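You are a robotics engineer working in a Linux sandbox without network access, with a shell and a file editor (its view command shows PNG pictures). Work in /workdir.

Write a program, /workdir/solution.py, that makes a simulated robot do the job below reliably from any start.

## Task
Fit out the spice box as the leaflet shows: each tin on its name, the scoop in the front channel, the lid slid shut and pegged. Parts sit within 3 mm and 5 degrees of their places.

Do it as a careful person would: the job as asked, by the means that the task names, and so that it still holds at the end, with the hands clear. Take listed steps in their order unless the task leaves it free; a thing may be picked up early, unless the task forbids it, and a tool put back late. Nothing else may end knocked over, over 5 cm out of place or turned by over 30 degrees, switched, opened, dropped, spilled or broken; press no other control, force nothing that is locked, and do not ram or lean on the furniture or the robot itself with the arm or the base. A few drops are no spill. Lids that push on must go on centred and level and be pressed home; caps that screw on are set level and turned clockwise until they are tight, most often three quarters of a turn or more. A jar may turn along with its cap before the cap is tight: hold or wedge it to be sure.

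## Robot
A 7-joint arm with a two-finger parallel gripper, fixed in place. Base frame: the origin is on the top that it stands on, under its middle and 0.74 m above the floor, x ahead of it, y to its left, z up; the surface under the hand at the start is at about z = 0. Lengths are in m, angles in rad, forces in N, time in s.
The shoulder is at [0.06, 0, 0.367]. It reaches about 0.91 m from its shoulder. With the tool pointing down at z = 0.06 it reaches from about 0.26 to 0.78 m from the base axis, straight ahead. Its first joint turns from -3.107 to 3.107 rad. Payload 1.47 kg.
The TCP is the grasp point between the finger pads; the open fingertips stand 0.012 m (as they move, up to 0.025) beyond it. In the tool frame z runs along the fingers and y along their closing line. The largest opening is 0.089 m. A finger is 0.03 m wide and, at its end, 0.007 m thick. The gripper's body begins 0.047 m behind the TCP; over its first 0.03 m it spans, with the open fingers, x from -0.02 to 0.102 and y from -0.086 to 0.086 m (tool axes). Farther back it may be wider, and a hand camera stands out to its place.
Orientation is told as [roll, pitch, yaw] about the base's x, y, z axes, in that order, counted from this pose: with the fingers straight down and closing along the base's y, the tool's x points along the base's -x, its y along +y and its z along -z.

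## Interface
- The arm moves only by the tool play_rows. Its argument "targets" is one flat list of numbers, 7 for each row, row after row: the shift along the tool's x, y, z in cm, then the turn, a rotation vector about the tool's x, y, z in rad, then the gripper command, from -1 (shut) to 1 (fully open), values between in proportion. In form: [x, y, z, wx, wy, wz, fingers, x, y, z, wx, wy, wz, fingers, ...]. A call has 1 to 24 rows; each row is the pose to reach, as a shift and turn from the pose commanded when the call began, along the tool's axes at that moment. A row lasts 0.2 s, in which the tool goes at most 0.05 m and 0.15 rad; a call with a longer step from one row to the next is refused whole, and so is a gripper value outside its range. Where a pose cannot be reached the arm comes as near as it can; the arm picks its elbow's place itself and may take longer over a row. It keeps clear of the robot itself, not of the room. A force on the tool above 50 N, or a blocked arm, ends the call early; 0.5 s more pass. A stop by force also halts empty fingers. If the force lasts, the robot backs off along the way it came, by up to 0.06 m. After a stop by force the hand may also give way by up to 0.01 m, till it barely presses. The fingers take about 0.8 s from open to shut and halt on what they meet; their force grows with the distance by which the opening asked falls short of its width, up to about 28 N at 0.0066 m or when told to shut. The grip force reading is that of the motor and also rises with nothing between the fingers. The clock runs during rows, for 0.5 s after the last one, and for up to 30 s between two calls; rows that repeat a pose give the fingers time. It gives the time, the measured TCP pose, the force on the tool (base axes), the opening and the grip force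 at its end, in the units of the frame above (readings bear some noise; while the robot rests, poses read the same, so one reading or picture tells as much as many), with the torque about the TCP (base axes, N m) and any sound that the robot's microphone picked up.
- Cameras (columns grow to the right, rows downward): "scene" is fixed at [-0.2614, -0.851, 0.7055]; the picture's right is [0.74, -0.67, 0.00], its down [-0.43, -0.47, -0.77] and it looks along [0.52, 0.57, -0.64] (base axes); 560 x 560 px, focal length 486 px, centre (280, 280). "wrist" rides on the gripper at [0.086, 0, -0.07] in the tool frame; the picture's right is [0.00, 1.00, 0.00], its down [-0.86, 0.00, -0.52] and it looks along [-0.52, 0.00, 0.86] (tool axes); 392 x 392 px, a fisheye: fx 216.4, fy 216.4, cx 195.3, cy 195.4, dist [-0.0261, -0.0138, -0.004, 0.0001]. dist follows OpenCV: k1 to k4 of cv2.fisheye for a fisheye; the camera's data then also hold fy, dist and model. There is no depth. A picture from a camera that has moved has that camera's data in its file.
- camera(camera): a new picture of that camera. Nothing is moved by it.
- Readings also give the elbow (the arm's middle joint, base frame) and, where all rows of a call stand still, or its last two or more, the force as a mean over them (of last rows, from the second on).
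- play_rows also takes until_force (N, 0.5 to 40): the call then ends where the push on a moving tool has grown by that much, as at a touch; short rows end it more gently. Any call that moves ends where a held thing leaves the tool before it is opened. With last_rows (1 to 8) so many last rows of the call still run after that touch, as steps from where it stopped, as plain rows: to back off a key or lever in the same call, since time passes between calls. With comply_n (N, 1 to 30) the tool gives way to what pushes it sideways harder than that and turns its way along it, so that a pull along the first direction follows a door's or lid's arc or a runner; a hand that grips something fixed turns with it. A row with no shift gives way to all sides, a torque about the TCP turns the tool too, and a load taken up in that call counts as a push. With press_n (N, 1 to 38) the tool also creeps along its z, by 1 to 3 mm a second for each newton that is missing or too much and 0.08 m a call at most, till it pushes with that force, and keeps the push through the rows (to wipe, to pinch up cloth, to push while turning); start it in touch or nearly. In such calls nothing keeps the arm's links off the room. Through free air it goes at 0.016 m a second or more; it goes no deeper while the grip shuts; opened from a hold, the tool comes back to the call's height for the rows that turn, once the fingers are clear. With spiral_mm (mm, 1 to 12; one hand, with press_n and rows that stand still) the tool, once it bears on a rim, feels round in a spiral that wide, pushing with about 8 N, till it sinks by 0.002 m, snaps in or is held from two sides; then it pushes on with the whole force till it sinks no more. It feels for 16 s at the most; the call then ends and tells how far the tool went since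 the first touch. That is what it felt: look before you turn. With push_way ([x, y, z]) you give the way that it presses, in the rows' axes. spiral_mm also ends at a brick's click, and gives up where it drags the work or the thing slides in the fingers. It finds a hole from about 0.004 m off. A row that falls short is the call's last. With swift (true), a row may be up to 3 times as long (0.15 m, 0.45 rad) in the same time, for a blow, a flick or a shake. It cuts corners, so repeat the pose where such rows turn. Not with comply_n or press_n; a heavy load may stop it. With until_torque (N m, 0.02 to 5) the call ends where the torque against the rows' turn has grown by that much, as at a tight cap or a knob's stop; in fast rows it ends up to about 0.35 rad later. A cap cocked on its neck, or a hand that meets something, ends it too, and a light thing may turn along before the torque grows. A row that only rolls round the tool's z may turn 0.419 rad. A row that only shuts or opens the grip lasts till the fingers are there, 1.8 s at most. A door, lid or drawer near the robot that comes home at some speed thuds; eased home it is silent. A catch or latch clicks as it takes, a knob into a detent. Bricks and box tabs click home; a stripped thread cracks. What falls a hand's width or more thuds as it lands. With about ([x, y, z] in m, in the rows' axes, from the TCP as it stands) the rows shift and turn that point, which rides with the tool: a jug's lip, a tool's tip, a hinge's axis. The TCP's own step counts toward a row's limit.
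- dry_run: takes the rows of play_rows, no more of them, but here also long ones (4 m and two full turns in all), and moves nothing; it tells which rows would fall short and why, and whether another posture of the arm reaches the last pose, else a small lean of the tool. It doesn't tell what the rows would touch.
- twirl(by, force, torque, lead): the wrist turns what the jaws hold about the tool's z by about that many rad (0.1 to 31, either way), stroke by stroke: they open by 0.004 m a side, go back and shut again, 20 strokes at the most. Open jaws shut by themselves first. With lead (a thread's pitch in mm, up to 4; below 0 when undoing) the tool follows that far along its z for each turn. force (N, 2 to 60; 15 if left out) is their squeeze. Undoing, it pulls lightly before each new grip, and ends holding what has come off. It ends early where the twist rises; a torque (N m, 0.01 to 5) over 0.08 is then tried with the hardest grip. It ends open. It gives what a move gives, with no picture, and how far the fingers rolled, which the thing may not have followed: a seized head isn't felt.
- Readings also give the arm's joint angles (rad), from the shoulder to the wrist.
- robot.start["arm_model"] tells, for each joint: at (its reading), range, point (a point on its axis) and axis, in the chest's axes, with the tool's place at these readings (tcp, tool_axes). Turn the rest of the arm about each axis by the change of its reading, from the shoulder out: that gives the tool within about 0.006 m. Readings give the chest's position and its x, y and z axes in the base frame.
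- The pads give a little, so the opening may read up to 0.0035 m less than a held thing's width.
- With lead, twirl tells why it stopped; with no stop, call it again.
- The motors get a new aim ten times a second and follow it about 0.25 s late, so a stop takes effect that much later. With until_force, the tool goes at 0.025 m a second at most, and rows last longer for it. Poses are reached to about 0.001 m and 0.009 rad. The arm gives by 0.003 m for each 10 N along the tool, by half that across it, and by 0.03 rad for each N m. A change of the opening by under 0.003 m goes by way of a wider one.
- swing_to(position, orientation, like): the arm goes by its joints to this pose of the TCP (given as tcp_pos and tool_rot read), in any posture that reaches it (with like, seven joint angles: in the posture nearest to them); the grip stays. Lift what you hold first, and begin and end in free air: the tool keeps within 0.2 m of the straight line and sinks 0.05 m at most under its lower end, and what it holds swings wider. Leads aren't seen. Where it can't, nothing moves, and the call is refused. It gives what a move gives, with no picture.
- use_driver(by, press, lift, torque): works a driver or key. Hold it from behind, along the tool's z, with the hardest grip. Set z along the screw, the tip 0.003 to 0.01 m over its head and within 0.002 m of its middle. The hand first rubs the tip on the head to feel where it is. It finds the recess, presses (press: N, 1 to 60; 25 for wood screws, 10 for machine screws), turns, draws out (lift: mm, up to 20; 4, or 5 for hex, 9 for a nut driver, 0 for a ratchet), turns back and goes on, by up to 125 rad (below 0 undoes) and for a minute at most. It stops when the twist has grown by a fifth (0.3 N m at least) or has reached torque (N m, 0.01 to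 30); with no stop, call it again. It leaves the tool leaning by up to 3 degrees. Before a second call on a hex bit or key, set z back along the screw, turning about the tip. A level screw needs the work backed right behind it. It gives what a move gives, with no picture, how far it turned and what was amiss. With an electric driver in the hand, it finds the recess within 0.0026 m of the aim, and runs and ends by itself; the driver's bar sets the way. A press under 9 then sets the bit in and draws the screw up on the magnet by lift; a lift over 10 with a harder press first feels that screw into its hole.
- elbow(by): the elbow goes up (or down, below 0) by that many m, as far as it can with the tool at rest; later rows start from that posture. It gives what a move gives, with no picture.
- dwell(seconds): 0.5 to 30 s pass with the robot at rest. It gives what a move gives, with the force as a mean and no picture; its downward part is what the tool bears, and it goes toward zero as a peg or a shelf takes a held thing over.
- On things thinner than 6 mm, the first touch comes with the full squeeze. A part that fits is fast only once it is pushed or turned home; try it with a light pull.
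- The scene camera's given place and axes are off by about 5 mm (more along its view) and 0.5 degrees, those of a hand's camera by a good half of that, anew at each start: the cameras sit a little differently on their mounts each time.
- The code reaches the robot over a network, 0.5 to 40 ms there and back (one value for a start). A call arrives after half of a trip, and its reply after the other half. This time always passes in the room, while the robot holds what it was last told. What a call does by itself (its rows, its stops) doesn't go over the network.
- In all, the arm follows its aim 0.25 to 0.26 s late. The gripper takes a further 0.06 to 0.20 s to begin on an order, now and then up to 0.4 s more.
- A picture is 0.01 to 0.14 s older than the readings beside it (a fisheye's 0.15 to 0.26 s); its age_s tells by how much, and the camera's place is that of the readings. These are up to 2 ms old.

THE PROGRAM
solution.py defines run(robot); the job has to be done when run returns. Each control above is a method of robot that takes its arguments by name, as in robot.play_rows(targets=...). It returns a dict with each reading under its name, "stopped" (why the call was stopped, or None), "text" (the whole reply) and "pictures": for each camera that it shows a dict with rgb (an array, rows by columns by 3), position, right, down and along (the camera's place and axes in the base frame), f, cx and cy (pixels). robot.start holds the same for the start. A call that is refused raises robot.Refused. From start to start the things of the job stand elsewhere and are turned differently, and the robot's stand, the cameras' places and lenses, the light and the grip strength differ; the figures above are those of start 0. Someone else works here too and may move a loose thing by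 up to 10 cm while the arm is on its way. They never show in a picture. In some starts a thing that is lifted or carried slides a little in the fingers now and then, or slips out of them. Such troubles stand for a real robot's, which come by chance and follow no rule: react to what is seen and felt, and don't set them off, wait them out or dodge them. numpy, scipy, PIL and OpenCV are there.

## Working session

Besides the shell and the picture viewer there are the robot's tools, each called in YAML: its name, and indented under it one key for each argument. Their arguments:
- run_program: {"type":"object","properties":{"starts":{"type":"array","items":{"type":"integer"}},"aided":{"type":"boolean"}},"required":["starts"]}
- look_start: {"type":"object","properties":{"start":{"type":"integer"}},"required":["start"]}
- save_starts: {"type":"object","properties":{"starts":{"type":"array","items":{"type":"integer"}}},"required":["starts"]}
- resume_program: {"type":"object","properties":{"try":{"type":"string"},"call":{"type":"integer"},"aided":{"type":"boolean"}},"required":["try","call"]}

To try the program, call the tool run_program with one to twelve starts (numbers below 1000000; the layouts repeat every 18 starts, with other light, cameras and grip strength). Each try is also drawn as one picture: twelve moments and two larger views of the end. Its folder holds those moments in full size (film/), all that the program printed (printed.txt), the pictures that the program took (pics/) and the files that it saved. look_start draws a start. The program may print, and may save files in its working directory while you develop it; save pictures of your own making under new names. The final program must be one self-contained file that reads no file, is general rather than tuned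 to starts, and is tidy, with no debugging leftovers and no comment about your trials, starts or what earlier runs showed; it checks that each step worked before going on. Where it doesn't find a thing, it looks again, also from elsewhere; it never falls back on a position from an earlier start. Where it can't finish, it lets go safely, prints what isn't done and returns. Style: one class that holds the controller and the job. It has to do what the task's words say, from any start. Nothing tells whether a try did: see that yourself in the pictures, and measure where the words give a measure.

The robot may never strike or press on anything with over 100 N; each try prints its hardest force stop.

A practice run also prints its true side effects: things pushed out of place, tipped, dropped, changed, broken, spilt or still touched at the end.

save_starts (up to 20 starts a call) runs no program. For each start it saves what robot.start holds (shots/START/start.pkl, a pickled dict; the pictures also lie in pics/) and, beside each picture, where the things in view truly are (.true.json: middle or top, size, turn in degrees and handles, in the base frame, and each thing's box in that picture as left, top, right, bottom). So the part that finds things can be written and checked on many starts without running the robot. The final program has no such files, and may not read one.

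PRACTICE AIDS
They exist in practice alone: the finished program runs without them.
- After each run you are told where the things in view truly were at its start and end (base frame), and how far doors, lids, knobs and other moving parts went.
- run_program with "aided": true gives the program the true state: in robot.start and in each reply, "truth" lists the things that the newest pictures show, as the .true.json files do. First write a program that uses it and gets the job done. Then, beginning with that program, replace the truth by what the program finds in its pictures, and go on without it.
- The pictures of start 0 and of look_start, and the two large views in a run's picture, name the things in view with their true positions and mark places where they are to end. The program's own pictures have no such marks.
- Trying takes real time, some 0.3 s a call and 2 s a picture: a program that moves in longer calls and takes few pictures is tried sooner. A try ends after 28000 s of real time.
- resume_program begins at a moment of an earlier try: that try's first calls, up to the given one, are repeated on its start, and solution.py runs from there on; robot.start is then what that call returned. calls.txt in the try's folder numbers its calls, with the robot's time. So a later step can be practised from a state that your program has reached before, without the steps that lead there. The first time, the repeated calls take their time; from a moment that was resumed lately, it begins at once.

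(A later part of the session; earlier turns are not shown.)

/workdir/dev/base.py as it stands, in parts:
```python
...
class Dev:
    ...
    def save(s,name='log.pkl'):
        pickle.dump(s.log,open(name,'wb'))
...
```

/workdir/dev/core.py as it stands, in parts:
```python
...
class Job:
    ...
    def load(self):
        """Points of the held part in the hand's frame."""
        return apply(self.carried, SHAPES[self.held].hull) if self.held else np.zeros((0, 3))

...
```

View /workdir/v/a.png

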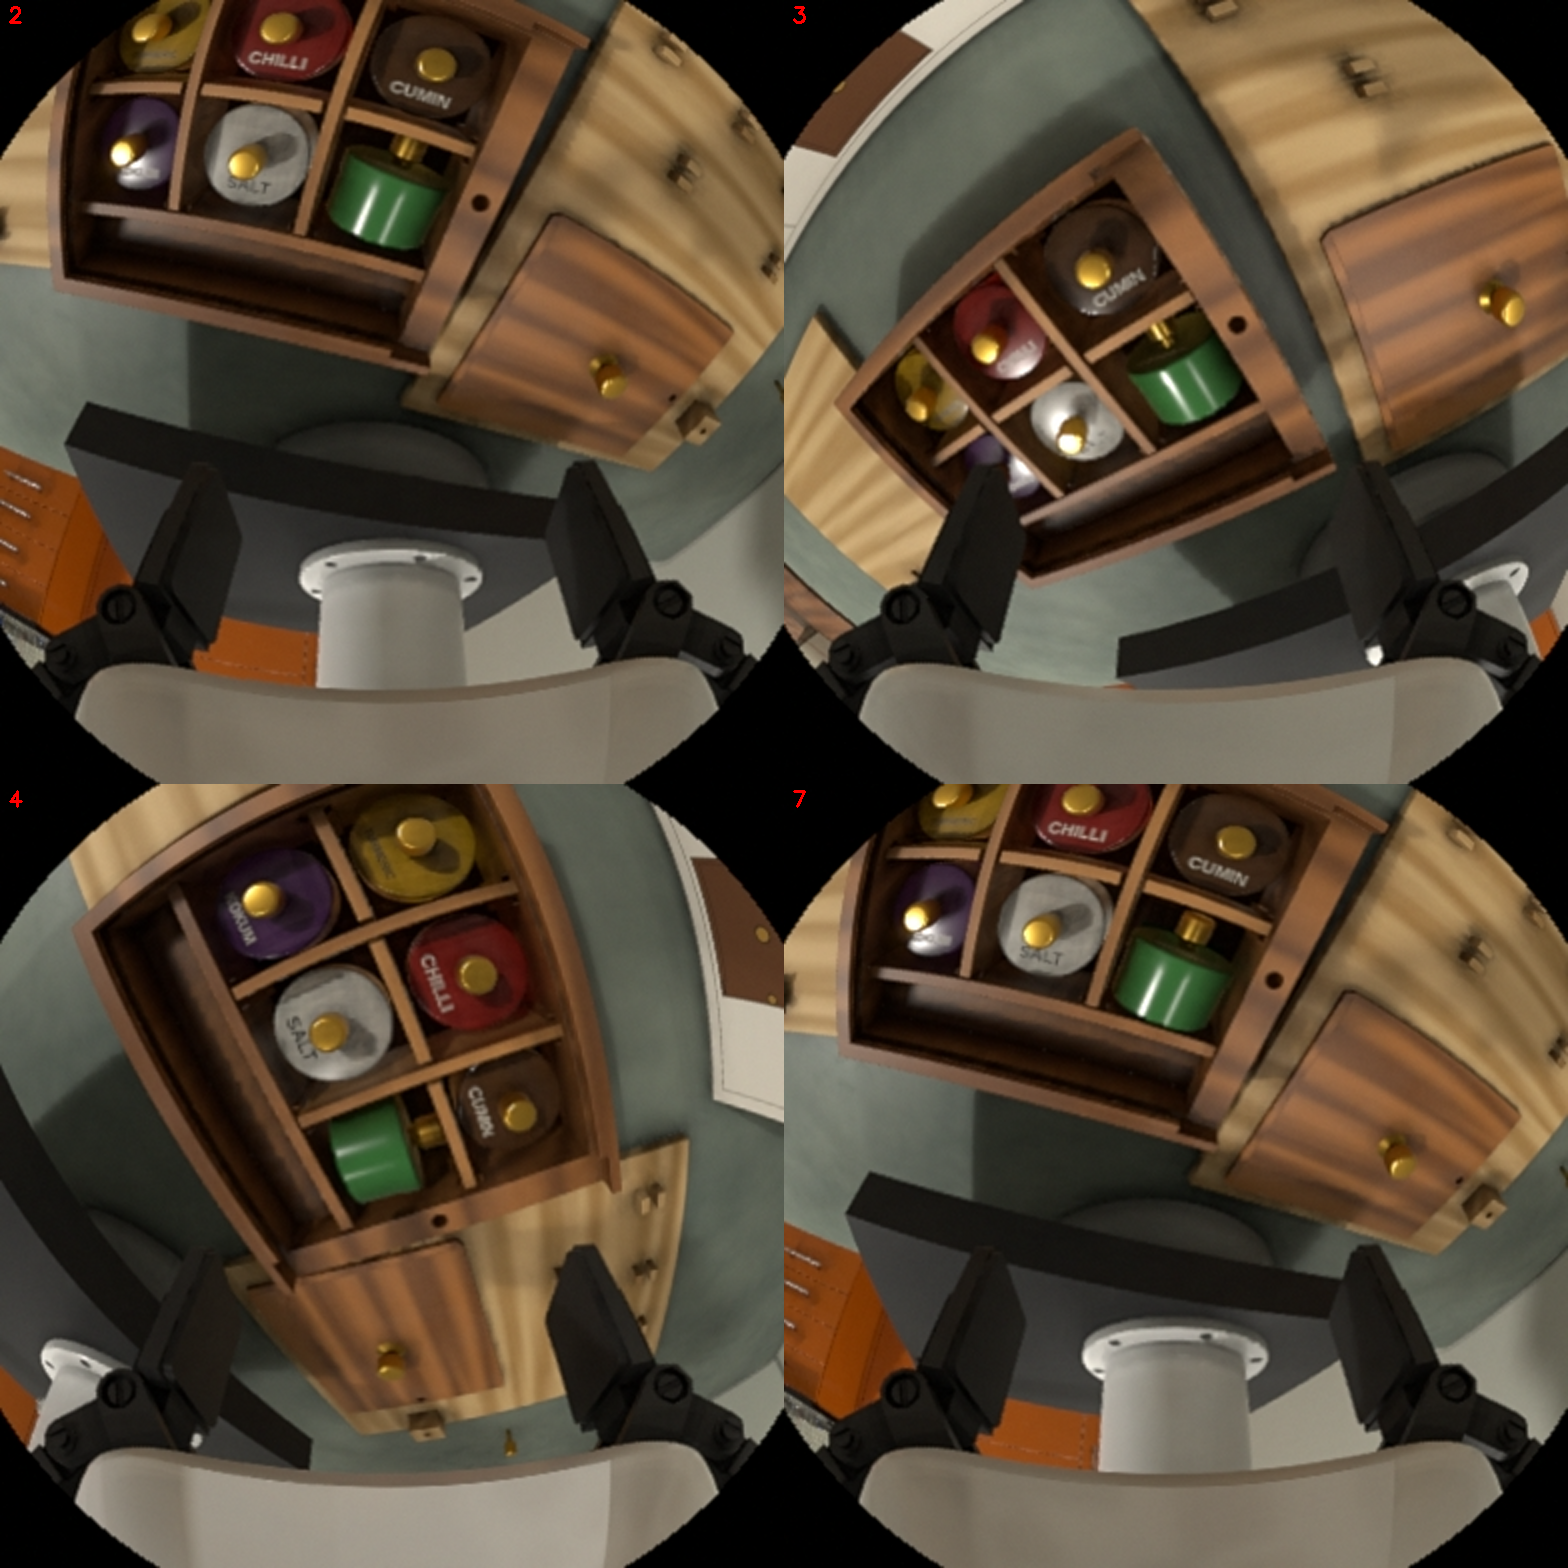

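```bash
cd /workdir; sed -n 400,740p src/job.py
```

```text
    def feel_down(self, seat, depth, step):
        """Lower the held part to within a depth of its seat; where it catches, try a few steps to each side."""
        ring_out = [(0, 1), (0, -1), (1, 0), (-1, 0), (1, 1), (-1, -1), (-1, 1), (1, -1), (0, 2), (0, -2), (2, 0), (-2, 0)]
        aim, lowest = seat, 1.0
        while True:
            self.touch(self.hand_for(frame((0, 0, depth - 0.004 if depth > 0.02 else -0.005)) @ aim), 1.2, 0.002)
            left = self.depth_left(seat)
            self.note('down', self.held, inv(seat) @ self.held_pose())
            if left < depth:
                return aim
            if left < lowest - 0.002:
                lowest, centre, nudges = left, aim, list(ring_out)
            if not nudges:
                raise Trouble(f'the {self.held} does not go in')
            aim = mm(*step * seat[:2, :2] @ nudges.pop(0)) @ centre
            self.move(frame((0, 0, 0.0025)) @ self.hand)
            self.settle(self.hand_for(frame((0, 0, left + 0.0025)) @ aim))

    def gauge(self, name, seat):
        """Feel how a divider sits in the fingers, against the low wall and the high wall that it goes between."""
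        way, reach, low, gap = {'long divider': ((-1, 0, 0), 82.3, 58, 0.75), 'short divider': ((0, 1, 0), 54, 54, 0.55)}[name]
        way = np.array(way, float)

        def at(shift, z):
            return self.hand_for(mm(*way * shift + (0, 0, z - 10)) @ seat)

        def correct(change):
            self.carried = inv(self.hand) @ self.box @ change @ self.held_pose()

        def drop(shift, z):
            """How much lower than thought the divider hangs where it comes down on a wall's top."""
            self.move(at(shift, 10 + self.depth_left(seat) / MM), step=0.01)
            if not self.touch(at(shift, z - 15), 1.0, 0.002):
                raise Trouble(f"the {name} did not meet the box's wall")
            return 10 + self.depth_left(seat) / MM - z

        for _ in range(3):
            back = drop(-10, low)
            if abs(back) < 1.2:
                break
            self.move(frame((0, 0, 0.03)) @ self.hand, step=0.01)
            front = drop(7, 69)
            middle = frame(self.held_pose()[:3, 3])
            correct(mm(z=-(front + back) / 2) @ middle @ twist(np.r_[0, 0, 0, np.cross((0, 0, 1), way) * (front - back) / (2 * reach - 8)]) @ inv(middle))
            self.note('gauge', round(back, 1), round(front, 1))
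            self.move(at(7, 82), step=0.01)
        self.move(at(-10, low + 3))
        if not self.touch(at(8, low + 3), 0.7, 0.001):
            raise Trouble(f"the {name} did not meet the box's wall")
        shift = gap - (self.held_pose() - seat)[:3, 3] @ way / MM
        self.note('wall', round(back, 1), round(shift, 1))
        correct(mm(*way * shift))
        self.settle(at(0, low + 3))

    def slot_in(self, name, seat):
        """Put a divider down between its ribs."""
        for aside in (0, 0.8, -0.8):
            self.line_up(mm(z=85) @ seat)
            self.gauge(name, seat @ mm(y=aside))
            aim = self.feel_down(seat @ mm(y=aside), 0.0455 if name == 'long divider' else 0.042, 0.7)
            for force in (3, 6, 10):
                self.touch(self.hand_for(mm(z=-3) @ aim), force)
                self.note('home', inv(seat) @ self.held_pose())
                if self.depth_left(seat) < 0.002:
                    return self.let_go()
            self.move(frame((0, 0, 0.085 - self.depth_left(seat))) @ self.hand, step=0.008)
        raise Trouble(f'the {name} does not go down')

    def set_down(self, aim):
        """Shift a part that stands near its seat right over it, and let it go."""
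        self.move(mm(z=1.2) @ self.hand)
        self.settle(self.hand_for(frame((0, 0, self.depth_left(aim))) @ aim), 0.3 * MM)
        self.touch(mm(z=-3) @ self.hand, 1.2, 0.001)
        self.let_go()

    def lower_in(self, name, seat):
        """Lower a tin or the scoop into the box until it stands."""
        self.line_up(mm(z=75 if name in TINS else 48) @ seat)
        self.settle(self.hand_for(mm(z=54 if name in TINS else 26) @ seat), 0.6 * MM)
        aim = self.feel_down(seat, 0.008, 1.5 if name in TINS else 0.8)
        if np.abs((self.held_pose() - aim)[:2, 3]).max() > 0.6 * MM:
            self.set_down(aim)
        else:
            self.let_go()

    def in_groove(self):
        """Whether the hand holds the lid with its nose in the box."""
        x, y, z = self.held_pose()[:3, 3]
        return self.held == 'lid' and -0.005 < x < RUN_UP - 0.005 and abs(y) < 0.008 and 0.05 < z < 0.066

    def start_lid(self, seat):
        """Bring the lid in between the side walls with its nose dipped, let the low wall lift it level, and push it into the groove."""
        def at(out, up):
            return frame((out, 0, up * MM)) @ seat

        for up in (4.5, 7, 2.5, 4.5):
            self.move(frame((0, 0, max(0, 0.015 - self.depth_left(seat)))) @ self.hand, step=0.008)
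            self.line_up(at(RUN_UP, 16))
            knob, nose = apply(self.carried, MM * np.array([(0, 0, 20), (-90, 0, 0)]))
            dip = frame(knob, pitch=np.copysign(3.5 * DEG, nose[0])) @ frame(-knob)
            self.settle(self.hand_for(at(RUN_UP, up + 5.5)) @ dip)
            self.touch(self.hand_for(at(0.172, up + 5.5)) @ dip, 8, 0.002)
            self.note('porch', inv(seat) @ self.held_pose(), self.state['ft_force'])
            if self.held_pose()[0, 3] - seat[0, 3] < 0.178:
                self.move(self.hand_for(at(0.172, 0)) @ dip, step=0.002)
                self.gripped = self.carried = inv(dip) @ self.carried
                self.touch(self.hand_for(at(0.135, 0.3)), 8, 0.002)
                view, level = self.look(), self.carried
                self.check_hold(view)
                runs = self.lid_runs(view)
                self.note('entered', runs, inv(seat) @ self.held_pose(), self.state['ft_force'])
                if runs and self.held_pose()[0, 3] - seat[0, 3] < 0.15 and turn_of(self.held_pose()) < 4.5 * DEG:
                    self.carried = level
                    return
            self.back_out()
        raise Trouble('the lid does not enter its groove')

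    def lid_runs(self, view):
        """Track the box; False if the lid shoves it instead of sliding in it."""
        before = self.box
        self.track_box(view)
        return self.box[:3, 0] @ self.state['ft_force'] < 5.5 and np.linalg.norm((self.box - before)[:3, 3]) < 0.006

    def back_out(self):
        """Draw the lid out of its groove."""
        self.touch(self.box @ frame((RUN_UP + 0.004 - self.held_pose()[0, 3], 0, 0)) @ inv(self.box) @ self.hand, 14, 0.004)

    def slide_lid(self, seat):
        """Slide the lid home by stages, each checked by eye and by feel."""
        if not self.in_groove():
            self.start_lid(seat)
        for _ in range(12):
            out = self.held_pose()[0, 3] - seat[0, 3]
            goal = -0.003 if out < 0.03 else max(out - 0.062, 0.015)
            step = frame((goal - out, -self.held_pose()[1, 3], 0))
            self.move(mm(z=np.clip(0.25 * self.state['ft_force'][2], -1, 1)) @ self.hand, rest=1)
            self.touch(self.box @ step @ inv(self.box) @ self.hand, 6 if goal > 0 else 12, 0.004)
            runs = self.lid_runs(self.look())
            self.note('slide', runs, inv(seat) @ self.held_pose(), self.box, self.state['ft_force'])
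            if goal < 0 and self.held_pose()[0, 3] - seat[0, 3] < 0.002:
                return self.let_go()
            if not runs and goal > 0:
                break
        raise Trouble('the lid jams in its groove')

    def push_peg(self, seat):
        """Feel the peg's height on the lid, then put it through the lid into the box's hole."""
        self.line_up(mm(-10, 0, 50) @ seat)
        if not self.touch(self.hand_for(mm(-10, 0, 12) @ seat), 1.0, 0.002):
            raise Trouble('the peg did not meet the lid')
        self.carried = inv(self.hand) @ frame((0, 0, 0.02 - self.depth_left(seat))) @ self.hand @ self.carried
        self.move(self.hand_for(mm(-10, 0, 23) @ seat))
        self.settle(self.hand_for(mm(z=23) @ seat), 0.3 * MM)
        aim = self.feel_down(seat, 0.017, 1.2)
        for force in (3, 8, 15):
            self.touch(self.hand_for(mm(z=-2) @ aim), force, 0.002)
            self.note('peg', inv(seat) @ self.held_pose(), self.state['ft_force'])
            if self.depth_left(seat) < 0.002:
                break
        if self.depth_left(seat) > 0.008:
            raise Trouble('the peg does not go in')
        self.let_go()

    def press(self, point, force, shift=(0, 0, 0)):
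        """Press the shut fingertips on a point of the box's frame and drag them by a shift; returns how much higher than the point they bore."""
        stands = [self.box @ frame(point, yaw) @ mm(z=finger_reach(0)) for yaw in (0, np.pi)]
        goal = min(stands, key=lambda T: self.strain(T) + 0.1 * turn_of(inv(self.hand) @ T))
        self.opening = 0.0
        self.travel(goal @ mm(z=45))
        self.settle(goal @ mm(z=12))
        self.touch(goal @ mm(z=-3), force, 0.002)
        high = (self.hand - goal)[2, 3]
        self.note('press', round(high / MM, 1), np.round(np.array(shift) / MM, 1), self.state['ft_force'])
        if np.any(shift) and high < 0.004:
            end = frame(self.box[:3, :3] @ shift) @ self.hand
            self.play([self.hand] * 4 + self.route([end], step=0.0015)[:18] + [end] * 2, press_n=force)
        self.move(self.hand @ mm(z=50), step=0.012)
        return high

    def seated(self, name, seat):
        """Look at a part's seat; the part's pose in the box's frame, or None if it is not there."""
        model, height = SHAPES[name], 0.19 if name in ('lid', 'long divider') else 0.12 if name in TINS else 0.15
        self.fitted.append((model, seat))
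        try:
            for _ in range(2):
                view = self.look_at(apply(self.box @ seat, model.middle), angles(self.hand)[0], height, 8)
                if self.see_box(view):
                    break
        finally:
            self.fitted.pop()
        others = [(SHAPES['box'], self.box)] + self.contents()
        if name == 'scoop':
            fits = [self.fit(model, self.greyest(self.box @ seat, view), [view], (0.2, 0.2, 0.2, 0, 0, 2), others, reaches=(2, 1.5))]
        else:
            fits = [self.fit(model, self.box @ mm(x) @ seat, [view], (2, 2, 0.5, 0, 0, 2 * bool(model.period)), others, reaches=(4, 3, 2, 1.5))
                    for x in ((0, 4, 8) if name == 'lid' else (0,))]
        (edges, paints), T = max(((self.support(model, T, [view], others), T) for T in fits), key=lambda f: f[0][0])
        T = self.relettering(name, T, view) if name in TINS else T
        self.note('seated', name, round(edges, 2), round(paints, 2), inv(self.box @ seat) @ T)
        return inv(self.box) @ T if edges > 0.55 and (name in DIVIDERS or paints > 0.1) or name not in DIVIDERS and min(edges, paints) > 0.35 else None

    def make_good(self, name, place, seat):
        """Check that a part is in its place, and bring it there if it is a little off."""
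        if name == 'peg':
            if abs(self.press(apply(place, np.array([0, 0, 36 * MM])), 8) + 0.001) > 0.003:
                raise Trouble('the peg is not home')
            return
        seat = place if name == 'scoop' else seat
        for tries_left in (2, 1, 0):
            pose = self.seated(name, seat)
            if pose is None:
                raise Trouble(f'the {name} is not in its place')
            off, spin = (pose - seat)[:3, 3] * (1, 1, 0), angles(inv(seat) @ pose)[0] * (name in TINS)
            if name in DIVIDERS or np.linalg.norm(off) < (0.0018 if tries_left else 0.0028) and (abs(spin) < 3.2 * DEG or not tries_left):
                return
            if tries_left and name == 'scoop':
                self.press(apply(place, MM * np.array([-25, 1, 12])) + (off[0], 1.5 * max(0, off[1]), 0), 4, -1.35 * off)
            elif tries_left:
                turn = frame(yaw=0.85 * spin)
                self.take(name, self.box @ frame(off) @ seat @ turn, grip(inv(turn) @ self.grasp.T, *JAWS[name][1:]))
                (self.slide_lid if name == 'lid' else self.set_down)(seat)
        raise Trouble(f'the {name} does not stay in its place')

    def make_room(self):
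        """If the robot's plate or column is in the way of the lid's run-up, slide the box round until it is not."""
        rim = MM * np.array([p for p in lattice(np.linspace(-96, 96, 13), np.linspace(-81, 81, 11), [0]) if abs(p[0]) > 95 or abs(p[1]) > 80])

        def room(T):
            start = T @ frame((RUN_UP + 0.002, 0, 0))
            return min(plate_gap(apply(start, rim * (0.98, 0.93, 1))), radius(start[:3, 3]) - 0.18)

        for _ in range(3):
            if room(self.box) > 0.006:
                return
            middle, yaw = self.box[:3, 3], angles(self.box)[0]
            gap = self.free_table([self.look_at(middle, bearing(middle) + turn * DEG, 0.3, 5) for turn in (90, 180, 270)] + self.overview, 'box')
            shifts = lattice(np.arange(-0.12, 0.121, 0.01), np.arange(-0.12, 0.121, 0.01), np.arange(-120, 121, 6) * DEG)
            for dx, dy, turn in sorted(shifts, key=lambda s: np.hypot(s[0], s[1]) + 0.1 * abs(s[2])):
                way = [frame(middle + np.array([dx, dy, 0]) * min(1, 2 * s), yaw + turn * s * s) for s in np.linspace(1, 0.125, 8)][::-1]
                if room(way[-1]) > 0.022 and all(gap(apply(T, rim)).min() > 0.006 and plate_gap(apply(T, rim)) > 0.004 for T in way):
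                    break
            else:
                raise Trouble('there is no room to slide the lid in')
            grips = [mm(-3.5, y, 78, turn) for y in (-76, 76) for turn in (0, 180)]
            grip = min(grips, key=lambda g: max(self.strain(T @ g) for T in [self.box] + way) + 20 * max(0, 0.09 - plate_gap((self.box @ g)[None, :3, 3])))
            self.note('room', way[-1], grip)
            self.opening = 0.02
            self.travel(self.box @ grip @ mm(z=60))
            before = self.box
            if not self.see_box(self.look()) or np.linalg.norm((self.box - before)[:3, 3]) > 0.005:
                continue
            self.settle(self.box @ grip @ mm(z=22))
            if not self.touch(self.box @ grip, 5):
                self.fingers(0)
                for T in way:
                    self.move(T @ grip, step=0.008)
                self.box = way[-1]
                self.fingers(0.02)
            self.move(self.hand @ mm(z=50), step=0.015)
            self.see_box(self.look_at(self.box[:3, 3], angles(self.hand)[0], 0.2))
            self.note('moved', self.box)

    def fit_part(self, name, place):
        if name == 'lid':
            self.make_room()
        seat = self.fetch(name, place)
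        if name == 'lid':
            self.slide_lid(seat)
        elif name == 'peg':
            self.push_peg(seat)
        elif 'divider' in name:
            self.slot_in(name, seat)
        else:
            self.lower_in(name, seat)
        self.make_good(name, place, seat)
        self.fitted.append((SHAPES[name], place))
        self.last_seen, self.blocked = None, []

    def recover(self, place, again=False):
        """Draw the hand back, empty it, and see where the box is now."""
        if self.held and self.in_groove():
            self.back_out()
        if not self.held and self.opening == 0 and self.state['width'] > 0.002:
            self.fingers(min(self.state['width'] + 0.006, OPEN))
        if not self.held:
            self.go(self.hand @ mm(z=30), step=0.012)
        free = self.go(frame((0, 0, max(0.0, self.clear_height(self.hand) - self.hand[2, 3]))) @ self.hand, step=0.012)
        if self.box is not None and (again or not free):
            self.escape()
        if self.held:
            self.set_aside(self.held, place)
        if self.box is not None:
            self.see_box(self.look_at(self.box[:3, 3], angles(self.hand)[0], 0.22, 5))

    def prepare(self):
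        views = self.survey()
        self.find_box(views)
        self.find_walls(views)
        self.take_stock(views)
        self.make_room()

    def persist(self, action, place=None, tries=10):
        """Do one step, starting it afresh after a mishap; True once it has worked."""
        for _ in range(tries):
            try:
                action()
                return True
            except self.mishaps as trouble:
                print(f'Mishap: {trouble}.')
                self.note('TROUBLE', trouble)
            for again in (False, True):
                try:
                    self.recover(place, again)
                    break
                except self.mishaps as trouble:
                    print(f'Mishap: {trouble}.')
                    self.note('TROUBLE', trouble)
        return False

    def run(self):
        if self.fitted or self.persist(self.prepare):
            for name, place in STEPS[len(self.fitted):]:
                self.checkpoint()
                if not self.persist(lambda: self.fit_part(name, place), place):
                    break
        with suppress(*self.mishaps):
            if self.held:
                self.touch(frame((0, 0, -self.hand[2, 3])) @ self.hand, 2, 0.005)
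                self.let_go(self.grasp.wide)
            self.go(frame((0, 0, 0.08)) @ self.hand)
        left = [name for name, _ in STEPS[len(self.fitted):]]
        print('Not done: ' + ', '.join(left) + '.' if left else 'The spice box is fitted out, shut and pegged.')
```

```bash
cd /workdir; python - <<'E'
import json,glob
from PIL import Image
import numpy as np
R='runs/059_start103/'
fs=[R+'pics/%03d_wrist.png'%k for k in (655,660,665,877)]
im=Image.new('RGB',(392*4,392+560))
for i,f in enumerate(fs):
    im.paste(Image.open(f),(392*i,0))
    j=json.load(open(f[:-3]+'json')); print({k:j[k] for k in ('position','along','right')})
for i,n in enumerate(('08_786s','09_926s','10_1145s')):
    a=Image.open(R+'film/%s.png'%n);print(a.size)
    im.paste(a.resize((520,520*a.size[1]//a.size[0])),(523*i,392))
im.save('v/a.png')
E
```

```text
{'position': [0.2689, 0.3009, 0.2203], 'along': [0.046, -0.5163, -0.8552], 'right': [0.9972, 0.0744, 0.0088]}
{'position': [0.2766, 0.0731, 0.2597], 'along': [0.1325, -0.498, -0.857], 'right': [0.9645, 0.2642, -0.0044]}
{'position': [0.277, 0.1231, 0.1762], 'along': [-0.0265, -0.5212, -0.853], 'right': [0.9987, -0.0517, 0.0005]}
{'position': [0.25, -0.139, 0.2607], 'along': [0.255, 0.447, -0.8575], 'right': [-0.8736, 0.4865, -0.0061]}
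(640, 400)
(640, 400)
(640, 400)
```

View /workdir/v/a.png

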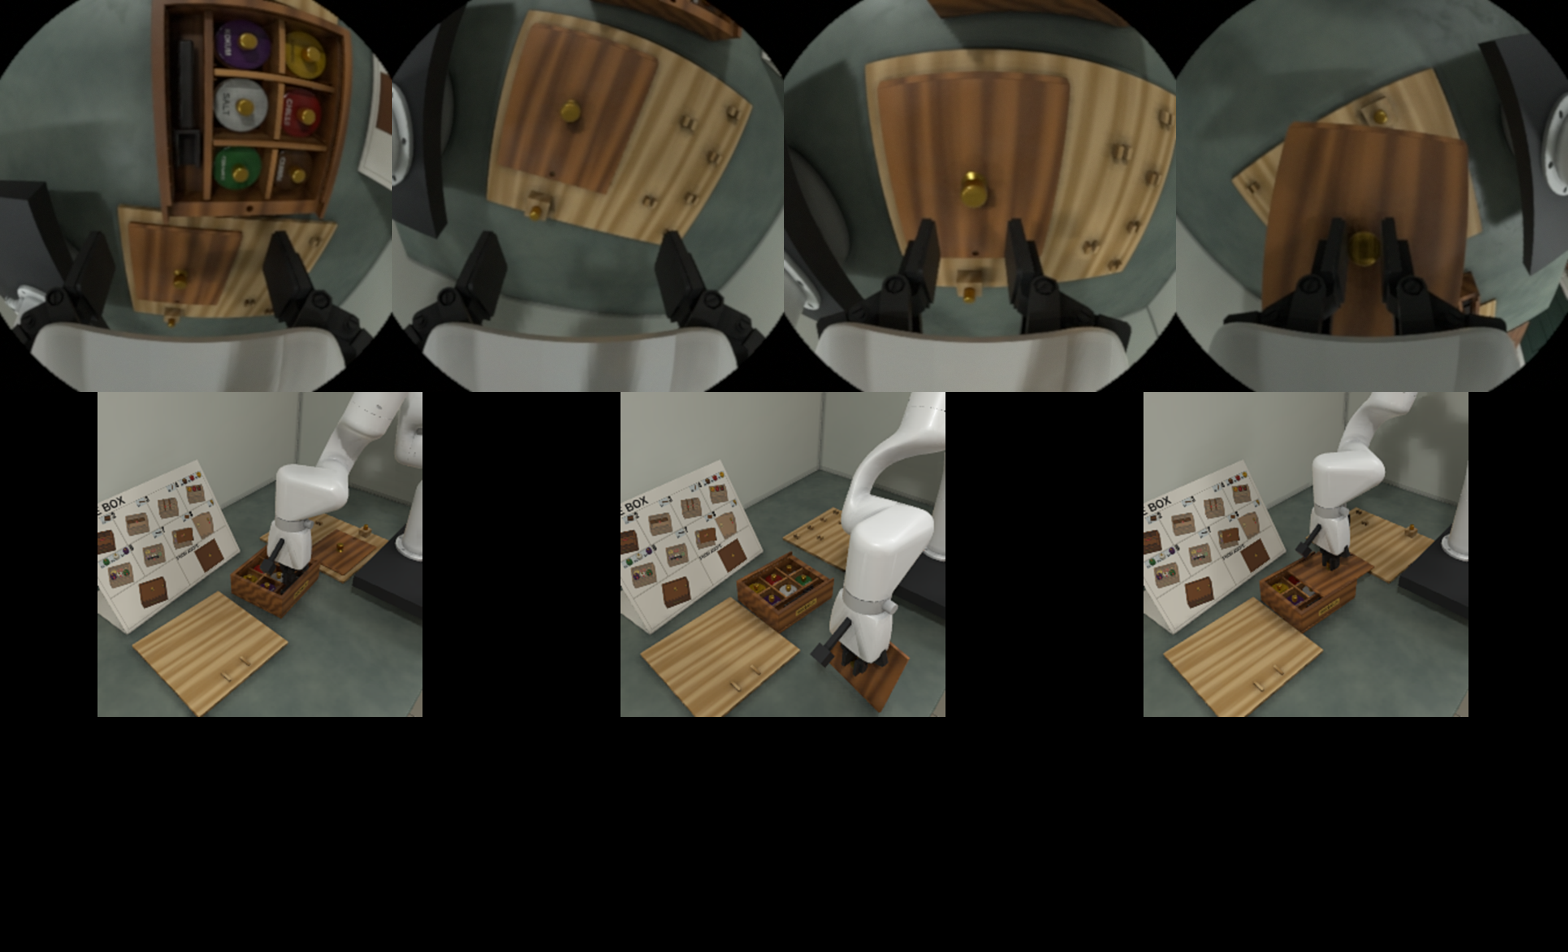

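```bash
cd /workdir; cat build.sh; cat m.sh; ./build.sh "GIVE_UP=12; T_MAX=2500; R_MAX=3000"; tail -75 solution.py
```

```text
#!/bin/bash
cd /workdir
{ cat src/geom.py; printf '\n\nclass Job:\n    """The robot'"'"'s controller and the job that it does."""\n\n'; cat src/arm.py; echo; cat src/see.py; echo; cat src/find.py; echo; cat src/job.py; } > dev/core.py
{ cat dev/core.py dev/devrun.py; echo "$1"; } > solution.py
python -m py_compile solution.py
#!/bin/bash
grep -v -E "UNREACH|guess|POINT|notches${2:+|$2}" /workdir/runs/$1*/notes.txt | sed -e 's/stopped in row //; s/; the commanded pose is now the measured one//; s/short divider/short/; s/long divider/long/' | awk '/regrasp/{r=$0;n++;next} {if(r){print r " #" n; r="";n=0} print}' | cut -c1-170
    def __getattr__(s,k):
        f=getattr(s._r,k)
        def g(**a):
            s.n+=1; r=f(**a)
            if k=='dry_run': s.dry=(len(a['targets'])//7,r['text'])
            return r
        return g
class Dev(Job):
    def __init__(s,robot):
        super().__init__(Proxy(robot)); s.log=[]; s.lines=[]; s.points={}; s.lost=0; s.t0=time.time()
    def fmt(s,a):
        if isinstance(a,np.ndarray) and a.shape==(4,4): return '<%.1f %.1f %.1f|%.1f %.1f %.1f>'%(*a[:3,3]*1e3,*Rotation.from_matrix(a[:3,:3]).as_euler('xyz')[::-1]/DEG)
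        return str(a)[:420].replace('\n',' ')
    def note(s,*a):
        if a[0] in ('grip','laid','STOP','hook') and tilt_of(s.hand)>0.3: a=a+('q',np.round(s.state['joint angles'],1))
        s.lines.append('%4.0f c%d v%d '%(s.state['t'],s.robot.n,len(s.log)-1)+' '.join(s.fmt(x) for x in a))
        if s.state['t']>T_MAX or time.time()-s.t0>R_MAX: s.lines.append('TIMEOUT'); raise KeyboardInterrupt
        if a[0]=='TROUBLE':
            if not isinstance(a[1],(Trouble,s.robot.Refused)): s.lines.append(traceback.format_exc()); print('EXC')
            s.checkpoint(); s.lost+=1
            if s.lost>=GIVE_UP: raise KeyboardInterrupt
    def checkpoint(s):
        s.points[s.robot.n]=dict({k:getattr(s,k) for k in 'opening mount box boards emptied held gripped carried last_seen grasp ceiling standing label'.split()},
            leaf=[T for _,T in s.room[:1]],nfit=len(s.fitted),over=[v.src for v in s.overview])
        s.points[s.robot.n].update(clipped=[(n,T) for m,T in s.clips for n in CLIPS if CLIPS[n] is m],emptied=list(s.emptied),parked=list(s.parked),blocked=list(s.blocked))
        s.note('POINT',len(s.fitted))
        if len(s.fitted)>=STOP_AT: raise KeyboardInterrupt
    def restore(s,run,call):
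        P=pickle.load(open(f'/workdir/runs/{run}/points.pkl','rb'))[call]
        for k,v in P.items():
            if hasattr(s,k): setattr(s,k,v)
        s.room=[(SHAPES['leaflet'],T) for T in P['leaf']]; s.fitted=[(SHAPES[n],T) for n,T in STEPS[:P['nfit']]]
        s.clips=[(CLIPS[n],T) for n,T in P.get('clipped',CLIPPED)]
        s.overview=[s.dev(l) for l in P['over']]; s.robot.n=call; s.find_walls(s.overview[:4]); s.find_boards(s.overview[:4])
        s.emptied=[np.r_[p[:2],0] for p in s.emptied]
        if not isinstance(s.boards[0],tuple): s.boards=[(slab(125,130,9),frame(b*(1,1,0),angles(s.box)[0])) for b in s.boards]
    def dev(s,l):
        v=s.develop(l['pic'],l['hand'],l['width']); v.src=l; return v
    def play(s,poses,**o):
        try: return super().play(poses,**o)
        finally:
            st=s.state['stopped']
            if st and 'changed by as much' not in st: s.note('STOP',st,s.hand)
            for k,v in s.state.items():
                if 'sound' in k or 'heard' in k: s.note('SOUND',v)
    def reachable(s,goals,opening):
        s.robot.dry=None; ok=super().reachable(goals,opening)
        if not ok: s.note('UNREACH',goals[-2],s.robot.dry)
        return ok
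    def look(s):
        s.state=s.robot.dwell(seconds=0.6); r=s.robot.camera(camera='wrist'); pic=r['pictures']['wrist']
        s.log.append(dict(pic=pic,hand=s.hand,width=s.state['width'],q=s.state['joint angles'],truth=r.get('truth'),held=s.held,carried=s.carried,gripped=s.gripped,box=s.box,mount=s.mount,nfit=len(s.fitted),t=s.state['t']))
        if s.held and r.get('truth'):
            ts=[t for t in r['truth'] if s.held in t['name'] and (s.held!='lid' or 'peg' not in t['name'])]
            if ts:
                t=min(ts,key=lambda t:np.linalg.norm(np.array(t['centre'])-s.hand[:3,3])); E=s.hand@s.gripped
                c=apply(E,np.array([0,0,t['size'][2]/2]))
                s.note('truth',np.round(s.hand[:3,:3].T@(np.array(t['centre'])-c)*1e3,1),'tilt',t['tilt'],'exp %.0f'%(tilt_of(E)/DEG),'w %.1f'%(s.state['width']*1e3))
        return s.dev(s.log[-1])
T_MAX=3500; R_MAX=5000; CLIPPED=[]; GIVE_UP=5; STOP_AT=99; RESUME=None
def run(robot):
    global RESUME, STOP_AT
    if isinstance(RESUME,dict): *RESUME,STOP_AT=RESUME[min(RESUME,key=lambda t:abs(t-robot.start['t']))]
    J=Dev(robot)
    try:
        if RESUME:
            J.restore(*RESUME)
            if J.held or J.last_seen is not None or J.hand[2,3]<0.11: J.recover(STEPS[len(J.fitted)][1])
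        J.run()
    except KeyboardInterrupt: pass
    except Exception as e:
        J.lines.append(traceback.format_exc()); print('EXC',repr(e)[:200])
    print('fitted',len(J.fitted))
    open('notes.txt','w').write('\n'.join(J.lines)+'\n'); pickle.dump(J.log,open('log.pkl','wb')); pickle.dump(J.points,open('points.pkl','wb'))
GIVE_UP=12; T_MAX=2500; R_MAX=3000
```

run_program:
  starts: [103,107,108]
  aided: true

```text
start 103: the program ran to its end; ended at 1221 s after 935 calls; force stops 0; side effects: none; picture: runs/060_start103/film.png
truly, at the start (base frame, m): spice box middle [0.328, 0.28, 0.035], turned -86.0 degrees; long divider middle [0.408, 0.005, 0.032], turned -93.0 degrees; short divider middle [0.471, 0.072, 0.032], turned -93.0 degrees; short divider middle [0.464, -0.068, 0.032], turned -93.0 degrees; turmeric tin middle [0.304, 0.541, 0.033], turned -78.0 degrees; chilli tin middle [0.384, 0.435, 0.033], turned -29.0 degrees; cumin tin middle [0.31, 0.639, 0.033], turned 100.0 degrees; kokum tin middle [0.389, 0.534, 0.033], turned -105.0 degrees; salt tin middle [0.298, 0.459, 0.033], turned -69.0 degrees; coriander tin middle [0.395, 0.616, 0.033], turned -114.0 degrees; spice scoop middle [0.219, 0.547, 0.022], turned -94.0 degrees; sliding lid middle [0.272, 0.036, 0.024], turned -93.0 degrees; lid peg middle [0.258, -0.098, 0.029], turned -93.0 degrees; spice box leaflet middle [0.594, 0.441, 0.133], turned -87.0 degrees; tin board middle [0.314, 0.54, 0.008], turned -94.0 degrees; divider board middle [0.343, 0.008, 0.016], turned -93.0 degrees
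truly, at the end (base frame, m): spice box middle [0.328, 0.28, 0.035], turned -85.0 degrees; sliding lid middle [0.328, 0.277, 0.072], turned -85.0 degrees; lid peg middle [0.335, 0.193, 0.061], turned -19.0 degrees; divider board middle [0.343, 0.007, 0.016], turned -93.0 degrees; spice box leaflet middle [0.594, 0.441, 0.133], turned -87.0 degrees; tin board middle [0.314, 0.54, 0.008], turned -94.0 degrees
Mishap: the fingers did not close on the chilli.
Mishap: the fingers met something on their way to the peg.
Mishap: the fingers met something on their way to the peg.
Mishap: the fingers met something on their way to the peg.
The spice box is fitted out, shut and pegged.
fitted 12

start 107: the program ran to its end; ended at 1017 s after 756 calls; force stops 0; side effects: none; picture: runs/060_start107/film.png
truly, at the start (base frame, m): spice box middle [0.289, 0.208, 0.035], turned -112.0 degrees; long divider middle [0.366, -0.066, 0.032], turned -89.0 degrees; short divider middle [0.425, 0.005, 0.032], turned -89.0 degrees; short divider middle [0.427, -0.135, 0.032], turned -89.0 degrees; turmeric tin middle [0.277, 0.51, 0.033], turned -83.0 degrees; chilli tin middle [0.348, 0.415, 0.033], turned -101.0 degrees; cumin tin middle [0.29, 0.591, 0.033], turned -92.0 degrees; kokum tin middle [0.361, 0.496, 0.033], turned -110.0 degrees; salt tin middle [0.264, 0.429, 0.033], turned -74.0 degrees; coriander tin middle [0.374, 0.577, 0.033], turned -119.0 degrees; spice scoop middle [0.193, 0.523, 0.022], turned -99.0 degrees; sliding lid middle [0.229, -0.044, 0.024], turned -89.0 degrees; lid peg middle [0.199, -0.245, 0.018], turned -175.0 degrees; divider board middle [0.301, -0.067, 0.016], turned -89.0 degrees; spice box leaflet middle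 [0.548, 0.364, 0.133], turned -88.0 degrees
truly, at the end (base frame, m): spice box middle [0.299, 0.21, 0.035], turned -100.0 degrees; sliding lid middle [0.298, 0.207, 0.072], turned -99.0 degrees; lid peg middle [0.285, 0.124, 0.061], turned 6.0 degrees; divider board middle [0.301, -0.067, 0.016], turned -89.0 degrees; spice box leaflet middle [0.548, 0.364, 0.133], turned -88.0 degrees; tin board middle [0.287, 0.508, 0.008], turned -99.0 degrees
Mishap: the arm did not get to [ 0.23  -0.047  0.106]: it fell short.
The spice box is fitted out, shut and pegged.
fitted 12

start 108: the program ran to its end; ended at 1642 s after 1243 calls; force stops 0; side effects: none; picture: runs/060_start108/film.png
truly, at the start (base frame, m): spice box middle [0.28, -0.307, 0.035], turned -90.0 degrees; long divider middle [0.301, -0.572, 0.032], turned -90.0 degrees; short divider middle [0.361, -0.502, 0.032], turned -90.0 degrees; short divider middle [0.36, -0.642, 0.032], turned -90.0 degrees; turmeric tin middle [0.25, -0.016, 0.033], turned -70.0 degrees; chilli tin middle [0.341, -0.092, 0.033], turned -88.0 degrees; cumin tin middle [0.244, 0.066, 0.033], turned -79.0 degrees; kokum tin middle [0.335, -0.01, 0.033], turned -97.0 degrees; salt tin middle [0.248, -0.112, 0.033], turned -107.0 degrees; coriander tin middle [0.329, 0.072, 0.033], turned -106.0 degrees; spice scoop middle [0.165, -0.022, 0.022], turned -86.0 degrees; sliding lid middle [0.164, -0.547, 0.024], turned -90.0 degrees; lid peg middle [0.155, -0.681, 0.029], turned -90.0 degrees; divider board middle [0.236, -0.572, 0.016], turned -90.0 degrees
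truly, at the end (base frame, m): spice box middle [0.281, -0.307, 0.035], turned -90.0 degrees; sliding lid middle [0.281, -0.309, 0.072], turned -90.0 degrees; lid peg middle [0.281, -0.395, 0.061], turned 35.0 degrees; divider board middle [0.236, -0.572, 0.016], turned -90.0 degrees; spice box leaflet middle [0.566, -0.187, 0.133], turned -94.0 degrees; tin board middle [0.26, -0.015, 0.008], turned -86.0 degrees
Mishap: the fingers did not close on the kokum.
Mishap: the fingers did not close on the scoop.
Mishap: the hand did not get to [0.275 0.006 0.066]: stopped in row 3: the arm was blocked (arm near the robot's body); the commanded pose is now the measured one.
The spice box is fitted out, shut and pegged.
fitted 12
```

```bash
cd /workdir; for r in 103 107 108; do echo == $r; ./m.sh 060_start$r "down|home|wall|gauge|hold|truth|seated|slide" | grep -n -B7 -A7 TROUBLE | cut -c1-200; done
```

```text
== 103
14- 340 c246 v25 take turmeric 0.0 <304.7 540.1 69.5|-78.0 0.0 0.0>
15- 343 c250 v26 spot turmeric 0.9 <304.7 540.1 10.0|0.0 0.0 0.0>
16- 354 c257 v26 grip turmeric 0.0142 <-0.5 0.0 0.1|-0.3 -0.1 -0.2> False
17- 399 c294 v29 spot chilli 0.71 <385.1 434.6 10.0|0.0 0.0 0.0>
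18- 399 c295 v29 take chilli 0.0 <385.1 434.6 69.5|-120.0 0.0 0.0>
19- 402 c298 v30 spot chilli 0.67 <384.9 434.5 10.0|0.0 0.0 0.0>
20- 419 c310 v30 grip chilli 0.0 <0.1 -0.2 -0.4|-0.1 -0.4 -0.1> False
21: 419 c310 v30 TROUBLE the fingers did not close on the chilli
22- 441 c330 v35 spot chilli 0.12 <358.6 480.0 0.0|0.0 0.0 0.0>
23- 441 c330 v35 inspect chilli 0.27 <371.8 470.9 13.0|135.9 26.7 0.0>
24- 460 c341 v38 spot chilli 0.67 <357.7 486.0 10.0|0.0 0.0 0.0>
25- 460 c341 v38 near kokum <389.6 533.8 10.0|0.0 0.0 0.0>
26- 460 c341 v38 near salt <298.1 458.6 10.0|0.0 0.0 0.0>
27- 460 c342 v38 take chilli 0.0 <357.7 486.0 69.5|-119.5 0.0 0.0>
28- 468 c345 v39 spot chilli 0.66 <357.7 486.0 10.0|-29.5 0.0 0.0>
--
53- 866 c657 v64 spot lid 0.82 <272.8 35.3 10.0|-93.0 0.0 0.0>
54- 877 c664 v64 grip lid 0.021 <-0.2 0.2 0.0|0.0 -0.1 0.3> False
55- 898 c681 v65 porch <173.3 0.1 10.7|0.1 -3.5 0.0> [0.2, 0.5, -1.5]
56- 906 c686 v66 entered True <136.3 0.3 0.7|-0.0 0.1 0.1> [0.0, 0.3, -1.3]
57- 985 c746 v78 spot peg 0.52 <259.2 -99.5 10.0|0.0 0.0 0.0>
58-1001 c765 v81 spot peg 0.53 <257.8 -98.1 10.0|0.0 0.0 0.0>
59-1001 c773 v81 regrasp 1.8 <4.5 7.8 40.7|-120.0 -40.0 0.0> 0.014 0.026 #1
60:1020 c780 v81 TROUBLE the fingers met something on their way to the peg
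61-1055 c804 v86 spot peg 0.52 <258.0 -98.0 10.0|0.0 0.0 0.0>
62-1055 c813 v86 regrasp 1.8 <9.0 0.0 40.7|180.0 -40.0 0.0> 0.014 0.026 #2
63:1074 c821 v86 TROUBLE the fingers met something on their way to the peg
64-1104 c844 v91 spot peg 0.54 <257.8 -97.8 10.0|0.0 0.0 0.0>
65-1104 c853 v91 regrasp 1.8 <7.8 4.5 40.7|-150.0 -40.0 0.0> 0.014 0.026 #2
66:1128 c865 v91 TROUBLE the fingers met something on their way to the peg
67-1160 c888 v96 spot peg 0.5 <257.6 -97.7 10.0|0.0 0.0 0.0>
68-1160 c889 v96 take peg 0.0 <257.6 -97.7 58.0|-160.0 0.0 0.0>
69-1164 c893 v97 spot peg 0.53 <257.9 -97.9 10.0|0.0 0.0 0.0>
70-1174 c899 v97 grip peg 0.014 <0.5 0.3 -0.7|-0.4 -0.1 0.4> False
71-1204 c921 v98 peg <0.1 0.2 4.5|0.4 -0.1 -0.2> [0.4, 3.0, -1.5]
72-1206 c923 v98 peg <-0.1 0.1 0.2|-0.2 -0.4 -0.1> [0.7, 4.3, 1.1]
73-1219 c933 v98 press -0.9 [0. 0. 0.] [-0.4, -3.3, 6.7]
== 107
38- 683 c512 v51 grip coriander 0.0141 <-0.3 0.6 -0.2|-0.1 0.0 0.0> False
39- 726 c544 v54 spot scoop 0.62 <192.1 522.8 16.0|-97.4 0.0 0.0>
40- 726 c545 v54 take scoop 0.3 <195.3 547.6 44.5|-97.4 0.0 0.0>
41- 731 c549 v55 spot scoop 0.8 <193.5 522.7 16.0|-98.8 0.0 0.0>
42- 745 c559 v55 grip scoop 0.0118 <-0.5 0.5 0.7|0.3 -0.3 0.1> False
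43- 789 c592 v58 spot lid 0.62 <229.7 -46.5 10.0|-88.6 0.0 0.0>
44- 789 c593 v58 take lid 1.3 <229.7 -46.5 46.0|-88.6 0.0 0.0>
45: 798 c596 v58 TROUBLE the arm did not get to [ 0.23  -0.047  0.106]: it fell short
46- 816 c606 v60 spot lid 0.56 <229.6 -46.3 10.0|-88.7 0.0 0.0>
47- 816 c612 v60 take lid 2.2 <230.7 -41.8 47.3|-103.7 -15.0 0.0>
48- 826 c617 v61 spot lid 0.69 <229.0 -44.4 10.0|-89.1 0.0 0.0>
49- 842 c628 v61 grip lid 0.021 <-0.3 0.1 0.0|0.1 0.3 -0.1> False
50- 864 c646 v62 porch <173.1 -0.6 11.2|-0.2 -3.3 -0.9> [-0.1, -0.2, -1.9]
51- 872 c651 v63 entered True <135.6 -1.1 0.4|-1.1 0.5 -0.3> [-0.7, 0.9, -1.3]
52- 945 c704 v74 spot peg 0.94 <199.6 -247.5 10.0|0.0 0.0 0.0>
== 108
22- 408 c284 v33 take cumin 0.6 <244.0 65.8 69.5|-169.5 0.0 0.0>
23- 413 c287 v34 spot cumin 0.7 <243.9 66.3 10.0|-79.5 0.0 0.0>
24- 424 c293 v34 grip cumin 0.0139 <0.2 0.1 0.0|0.0 -0.2 0.0> False
25- 464 c321 v37 spot kokum 0.88 <335.7 -8.7 10.0|0.0 0.0 0.0>
26- 464 c322 v37 take kokum 0.0 <335.7 -8.7 69.5|83.0 0.0 0.0>
27- 467 c325 v38 spot kokum 0.82 <335.7 -8.7 10.0|-97.0 0.0 0.0>
28- 483 c337 v38 grip kokum 0.0001 <-0.8 0.5 -0.3|-0.4 -0.2 0.2> False
29: 483 c337 v38 TROUBLE the fingers did not close on the kokum
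30- 506 c356 v43 spot kokum 0.02 <277.7 14.0 47.6|-173.4 44.0 180.0>
31- 506 c356 v43 inspect kokum 0.02 <277.7 14.0 47.6|-173.4 44.0 180.0>
32- 525 c366 v46 spot kokum 0.41 <243.3 13.2 10.0|0.0 0.0 0.0>
33- 525 c366 v46 inspect kokum 0.41 <243.3 13.2 10.0|0.0 0.0 0.0>
34- 545 c376 v49 spot kokum 0.15 <329.4 73.5 10.0|0.0 0.0 0.0>
35- 545 c376 v49 inspect kokum 0.15 <329.4 73.5 10.0|0.0 0.0 0.0>
36- 545 c376 v49 near coriander <329.3 73.5 10.0|0.0 0.0 0.0>
--
53- 792 c530 v66 unwound [-0.92 -0.5  -0.02  2.42 -0.01  1.23  0.01]
54- 811 c542 v70 spot scoop 0.44 <171.0 -21.3 16.0|-84.3 0.0 0.0>
55- 811 c542 v70 inspect scoop 0.44 <171.0 -21.3 16.0|-84.3 0.0 0.0>
56- 834 c552 v73 spot scoop 0.36 <179.8 -4.0 26.4|94.4 0.0 -90.0>
57- 834 c552 v73 inspect scoop 0.53 <176.6 -8.5 41.0|-92.2 22.5 -179.9>
58- 834 c552 v73 regrasp 5.0 <-20.0 -9.8 1.6|142.5 -15.2 -108.8> 0.012 0.0271 #1
59- 870 c564 v73 grip scoop 0.0002 <0.3 0.0 -0.6|0.2 -0.0 -0.2> False q [ 0.4  0.6 -0.   2.6 -0.2  1.   1.5]
60: 870 c564 v73 TROUBLE the fingers did not close on the scoop
61- 880 c576 v73 unwound [-0.93 -0.5  -0.01  2.41 -0.    1.23  0.  ]
62- 899 c593 v78 spot scoop 0.51 <168.4 -22.6 16.0|-75.8 0.0 0.0>
63- 899 c608 v78 regrasp 5.2 <2.1 11.0 30.8|-13.2 27.2 -27.2> 0.012 0.0183 #16
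64- 967 c622 v78 hook <162.1 -22.8 53.6|180.0 -42.0 0.0> <162.6 -22.5 54.4|179.9 -41.8 0.3> q [-0.3  0.3  0.2  2.8 -0.2  0.7  0.1]
65- 977 c637 v78 unwound [-0.93 -0.5  -0.01  2.41 -0.01  1.23  0.  ]
66- 996 c649 v82 spot scoop 0.53 <173.4 -22.7 16.0|-76.0 0.0 0.0>
67- 996 c708 v82 regrasp 4.3 <-12.6 10.2 29.0|166.8 -27.2 27.2> 0.012 0.0191 #60
--
83-1218 c883 v102 inspect scoop 0.45 <222.6 -18.6 10.0|-89.5 0.0 0.0>
84-1218 c943 v102 regrasp 2.6 <-23.0 0.0 28.0|0.0 0.0 0.0> 0.012 0.0185 #60
85-1247 c957 v102 hook <202.3 -18.9 41.0|180.0 -15.0 0.0> <201.9 -18.6 40.6|-180.0 -15.3 0.2>
86-1273 c972 v106 spot scoop 0.53 <277.2 -18.5 16.0|-90.6 0.0 0.0>
87-1273 c973 v106 take scoop 0.1 <277.4 6.5 44.5|89.4 0.0 0.0>
88-1283 c977 v107 spot scoop 0.57 <274.9 -18.7 16.0|-89.6 0.0 0.0>
89-1286 c978 v107 STOP 3: the arm was blocked (arm near the robot's body) <275.7 5.8 78.2|90.1 0.1 -0.2>
90:1286 c978 v107 TROUBLE the hand did not get to [0.275 0.006 0.066]: 3: the arm was blocked (arm near the robot's body)
91-1313 c997 v112 spot scoop 0.56 <275.5 -19.3 10.0|-91.7 0.0 0.0>
92-1313 c998 v112 take scoop 3.4 <276.2 5.7 38.5|88.3 0.0 0.0>
93-1323 c1002 v113 spot scoop 0.57 <274.6 -19.3 10.0|-90.2 0.0 0.0>
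94-1336 c1011 v113 grip scoop 0.0118 <-0.3 -0.2 0.1|-0.3 0.2 -0.4> False
95-1367 c1035 v115 press -0.8 [ 0.1 -2.7 -0. ] [-0.3, -0.6, 0.5]
96-1380 c1044 v117 spot lid 0.86 <165.2 -547.0 10.0|-90.1 0.0 0.0>
97-1380 c1045 v117 take lid 2.3 <166.4 -542.5 47.3|-105.1 -15.0 0.0>
```

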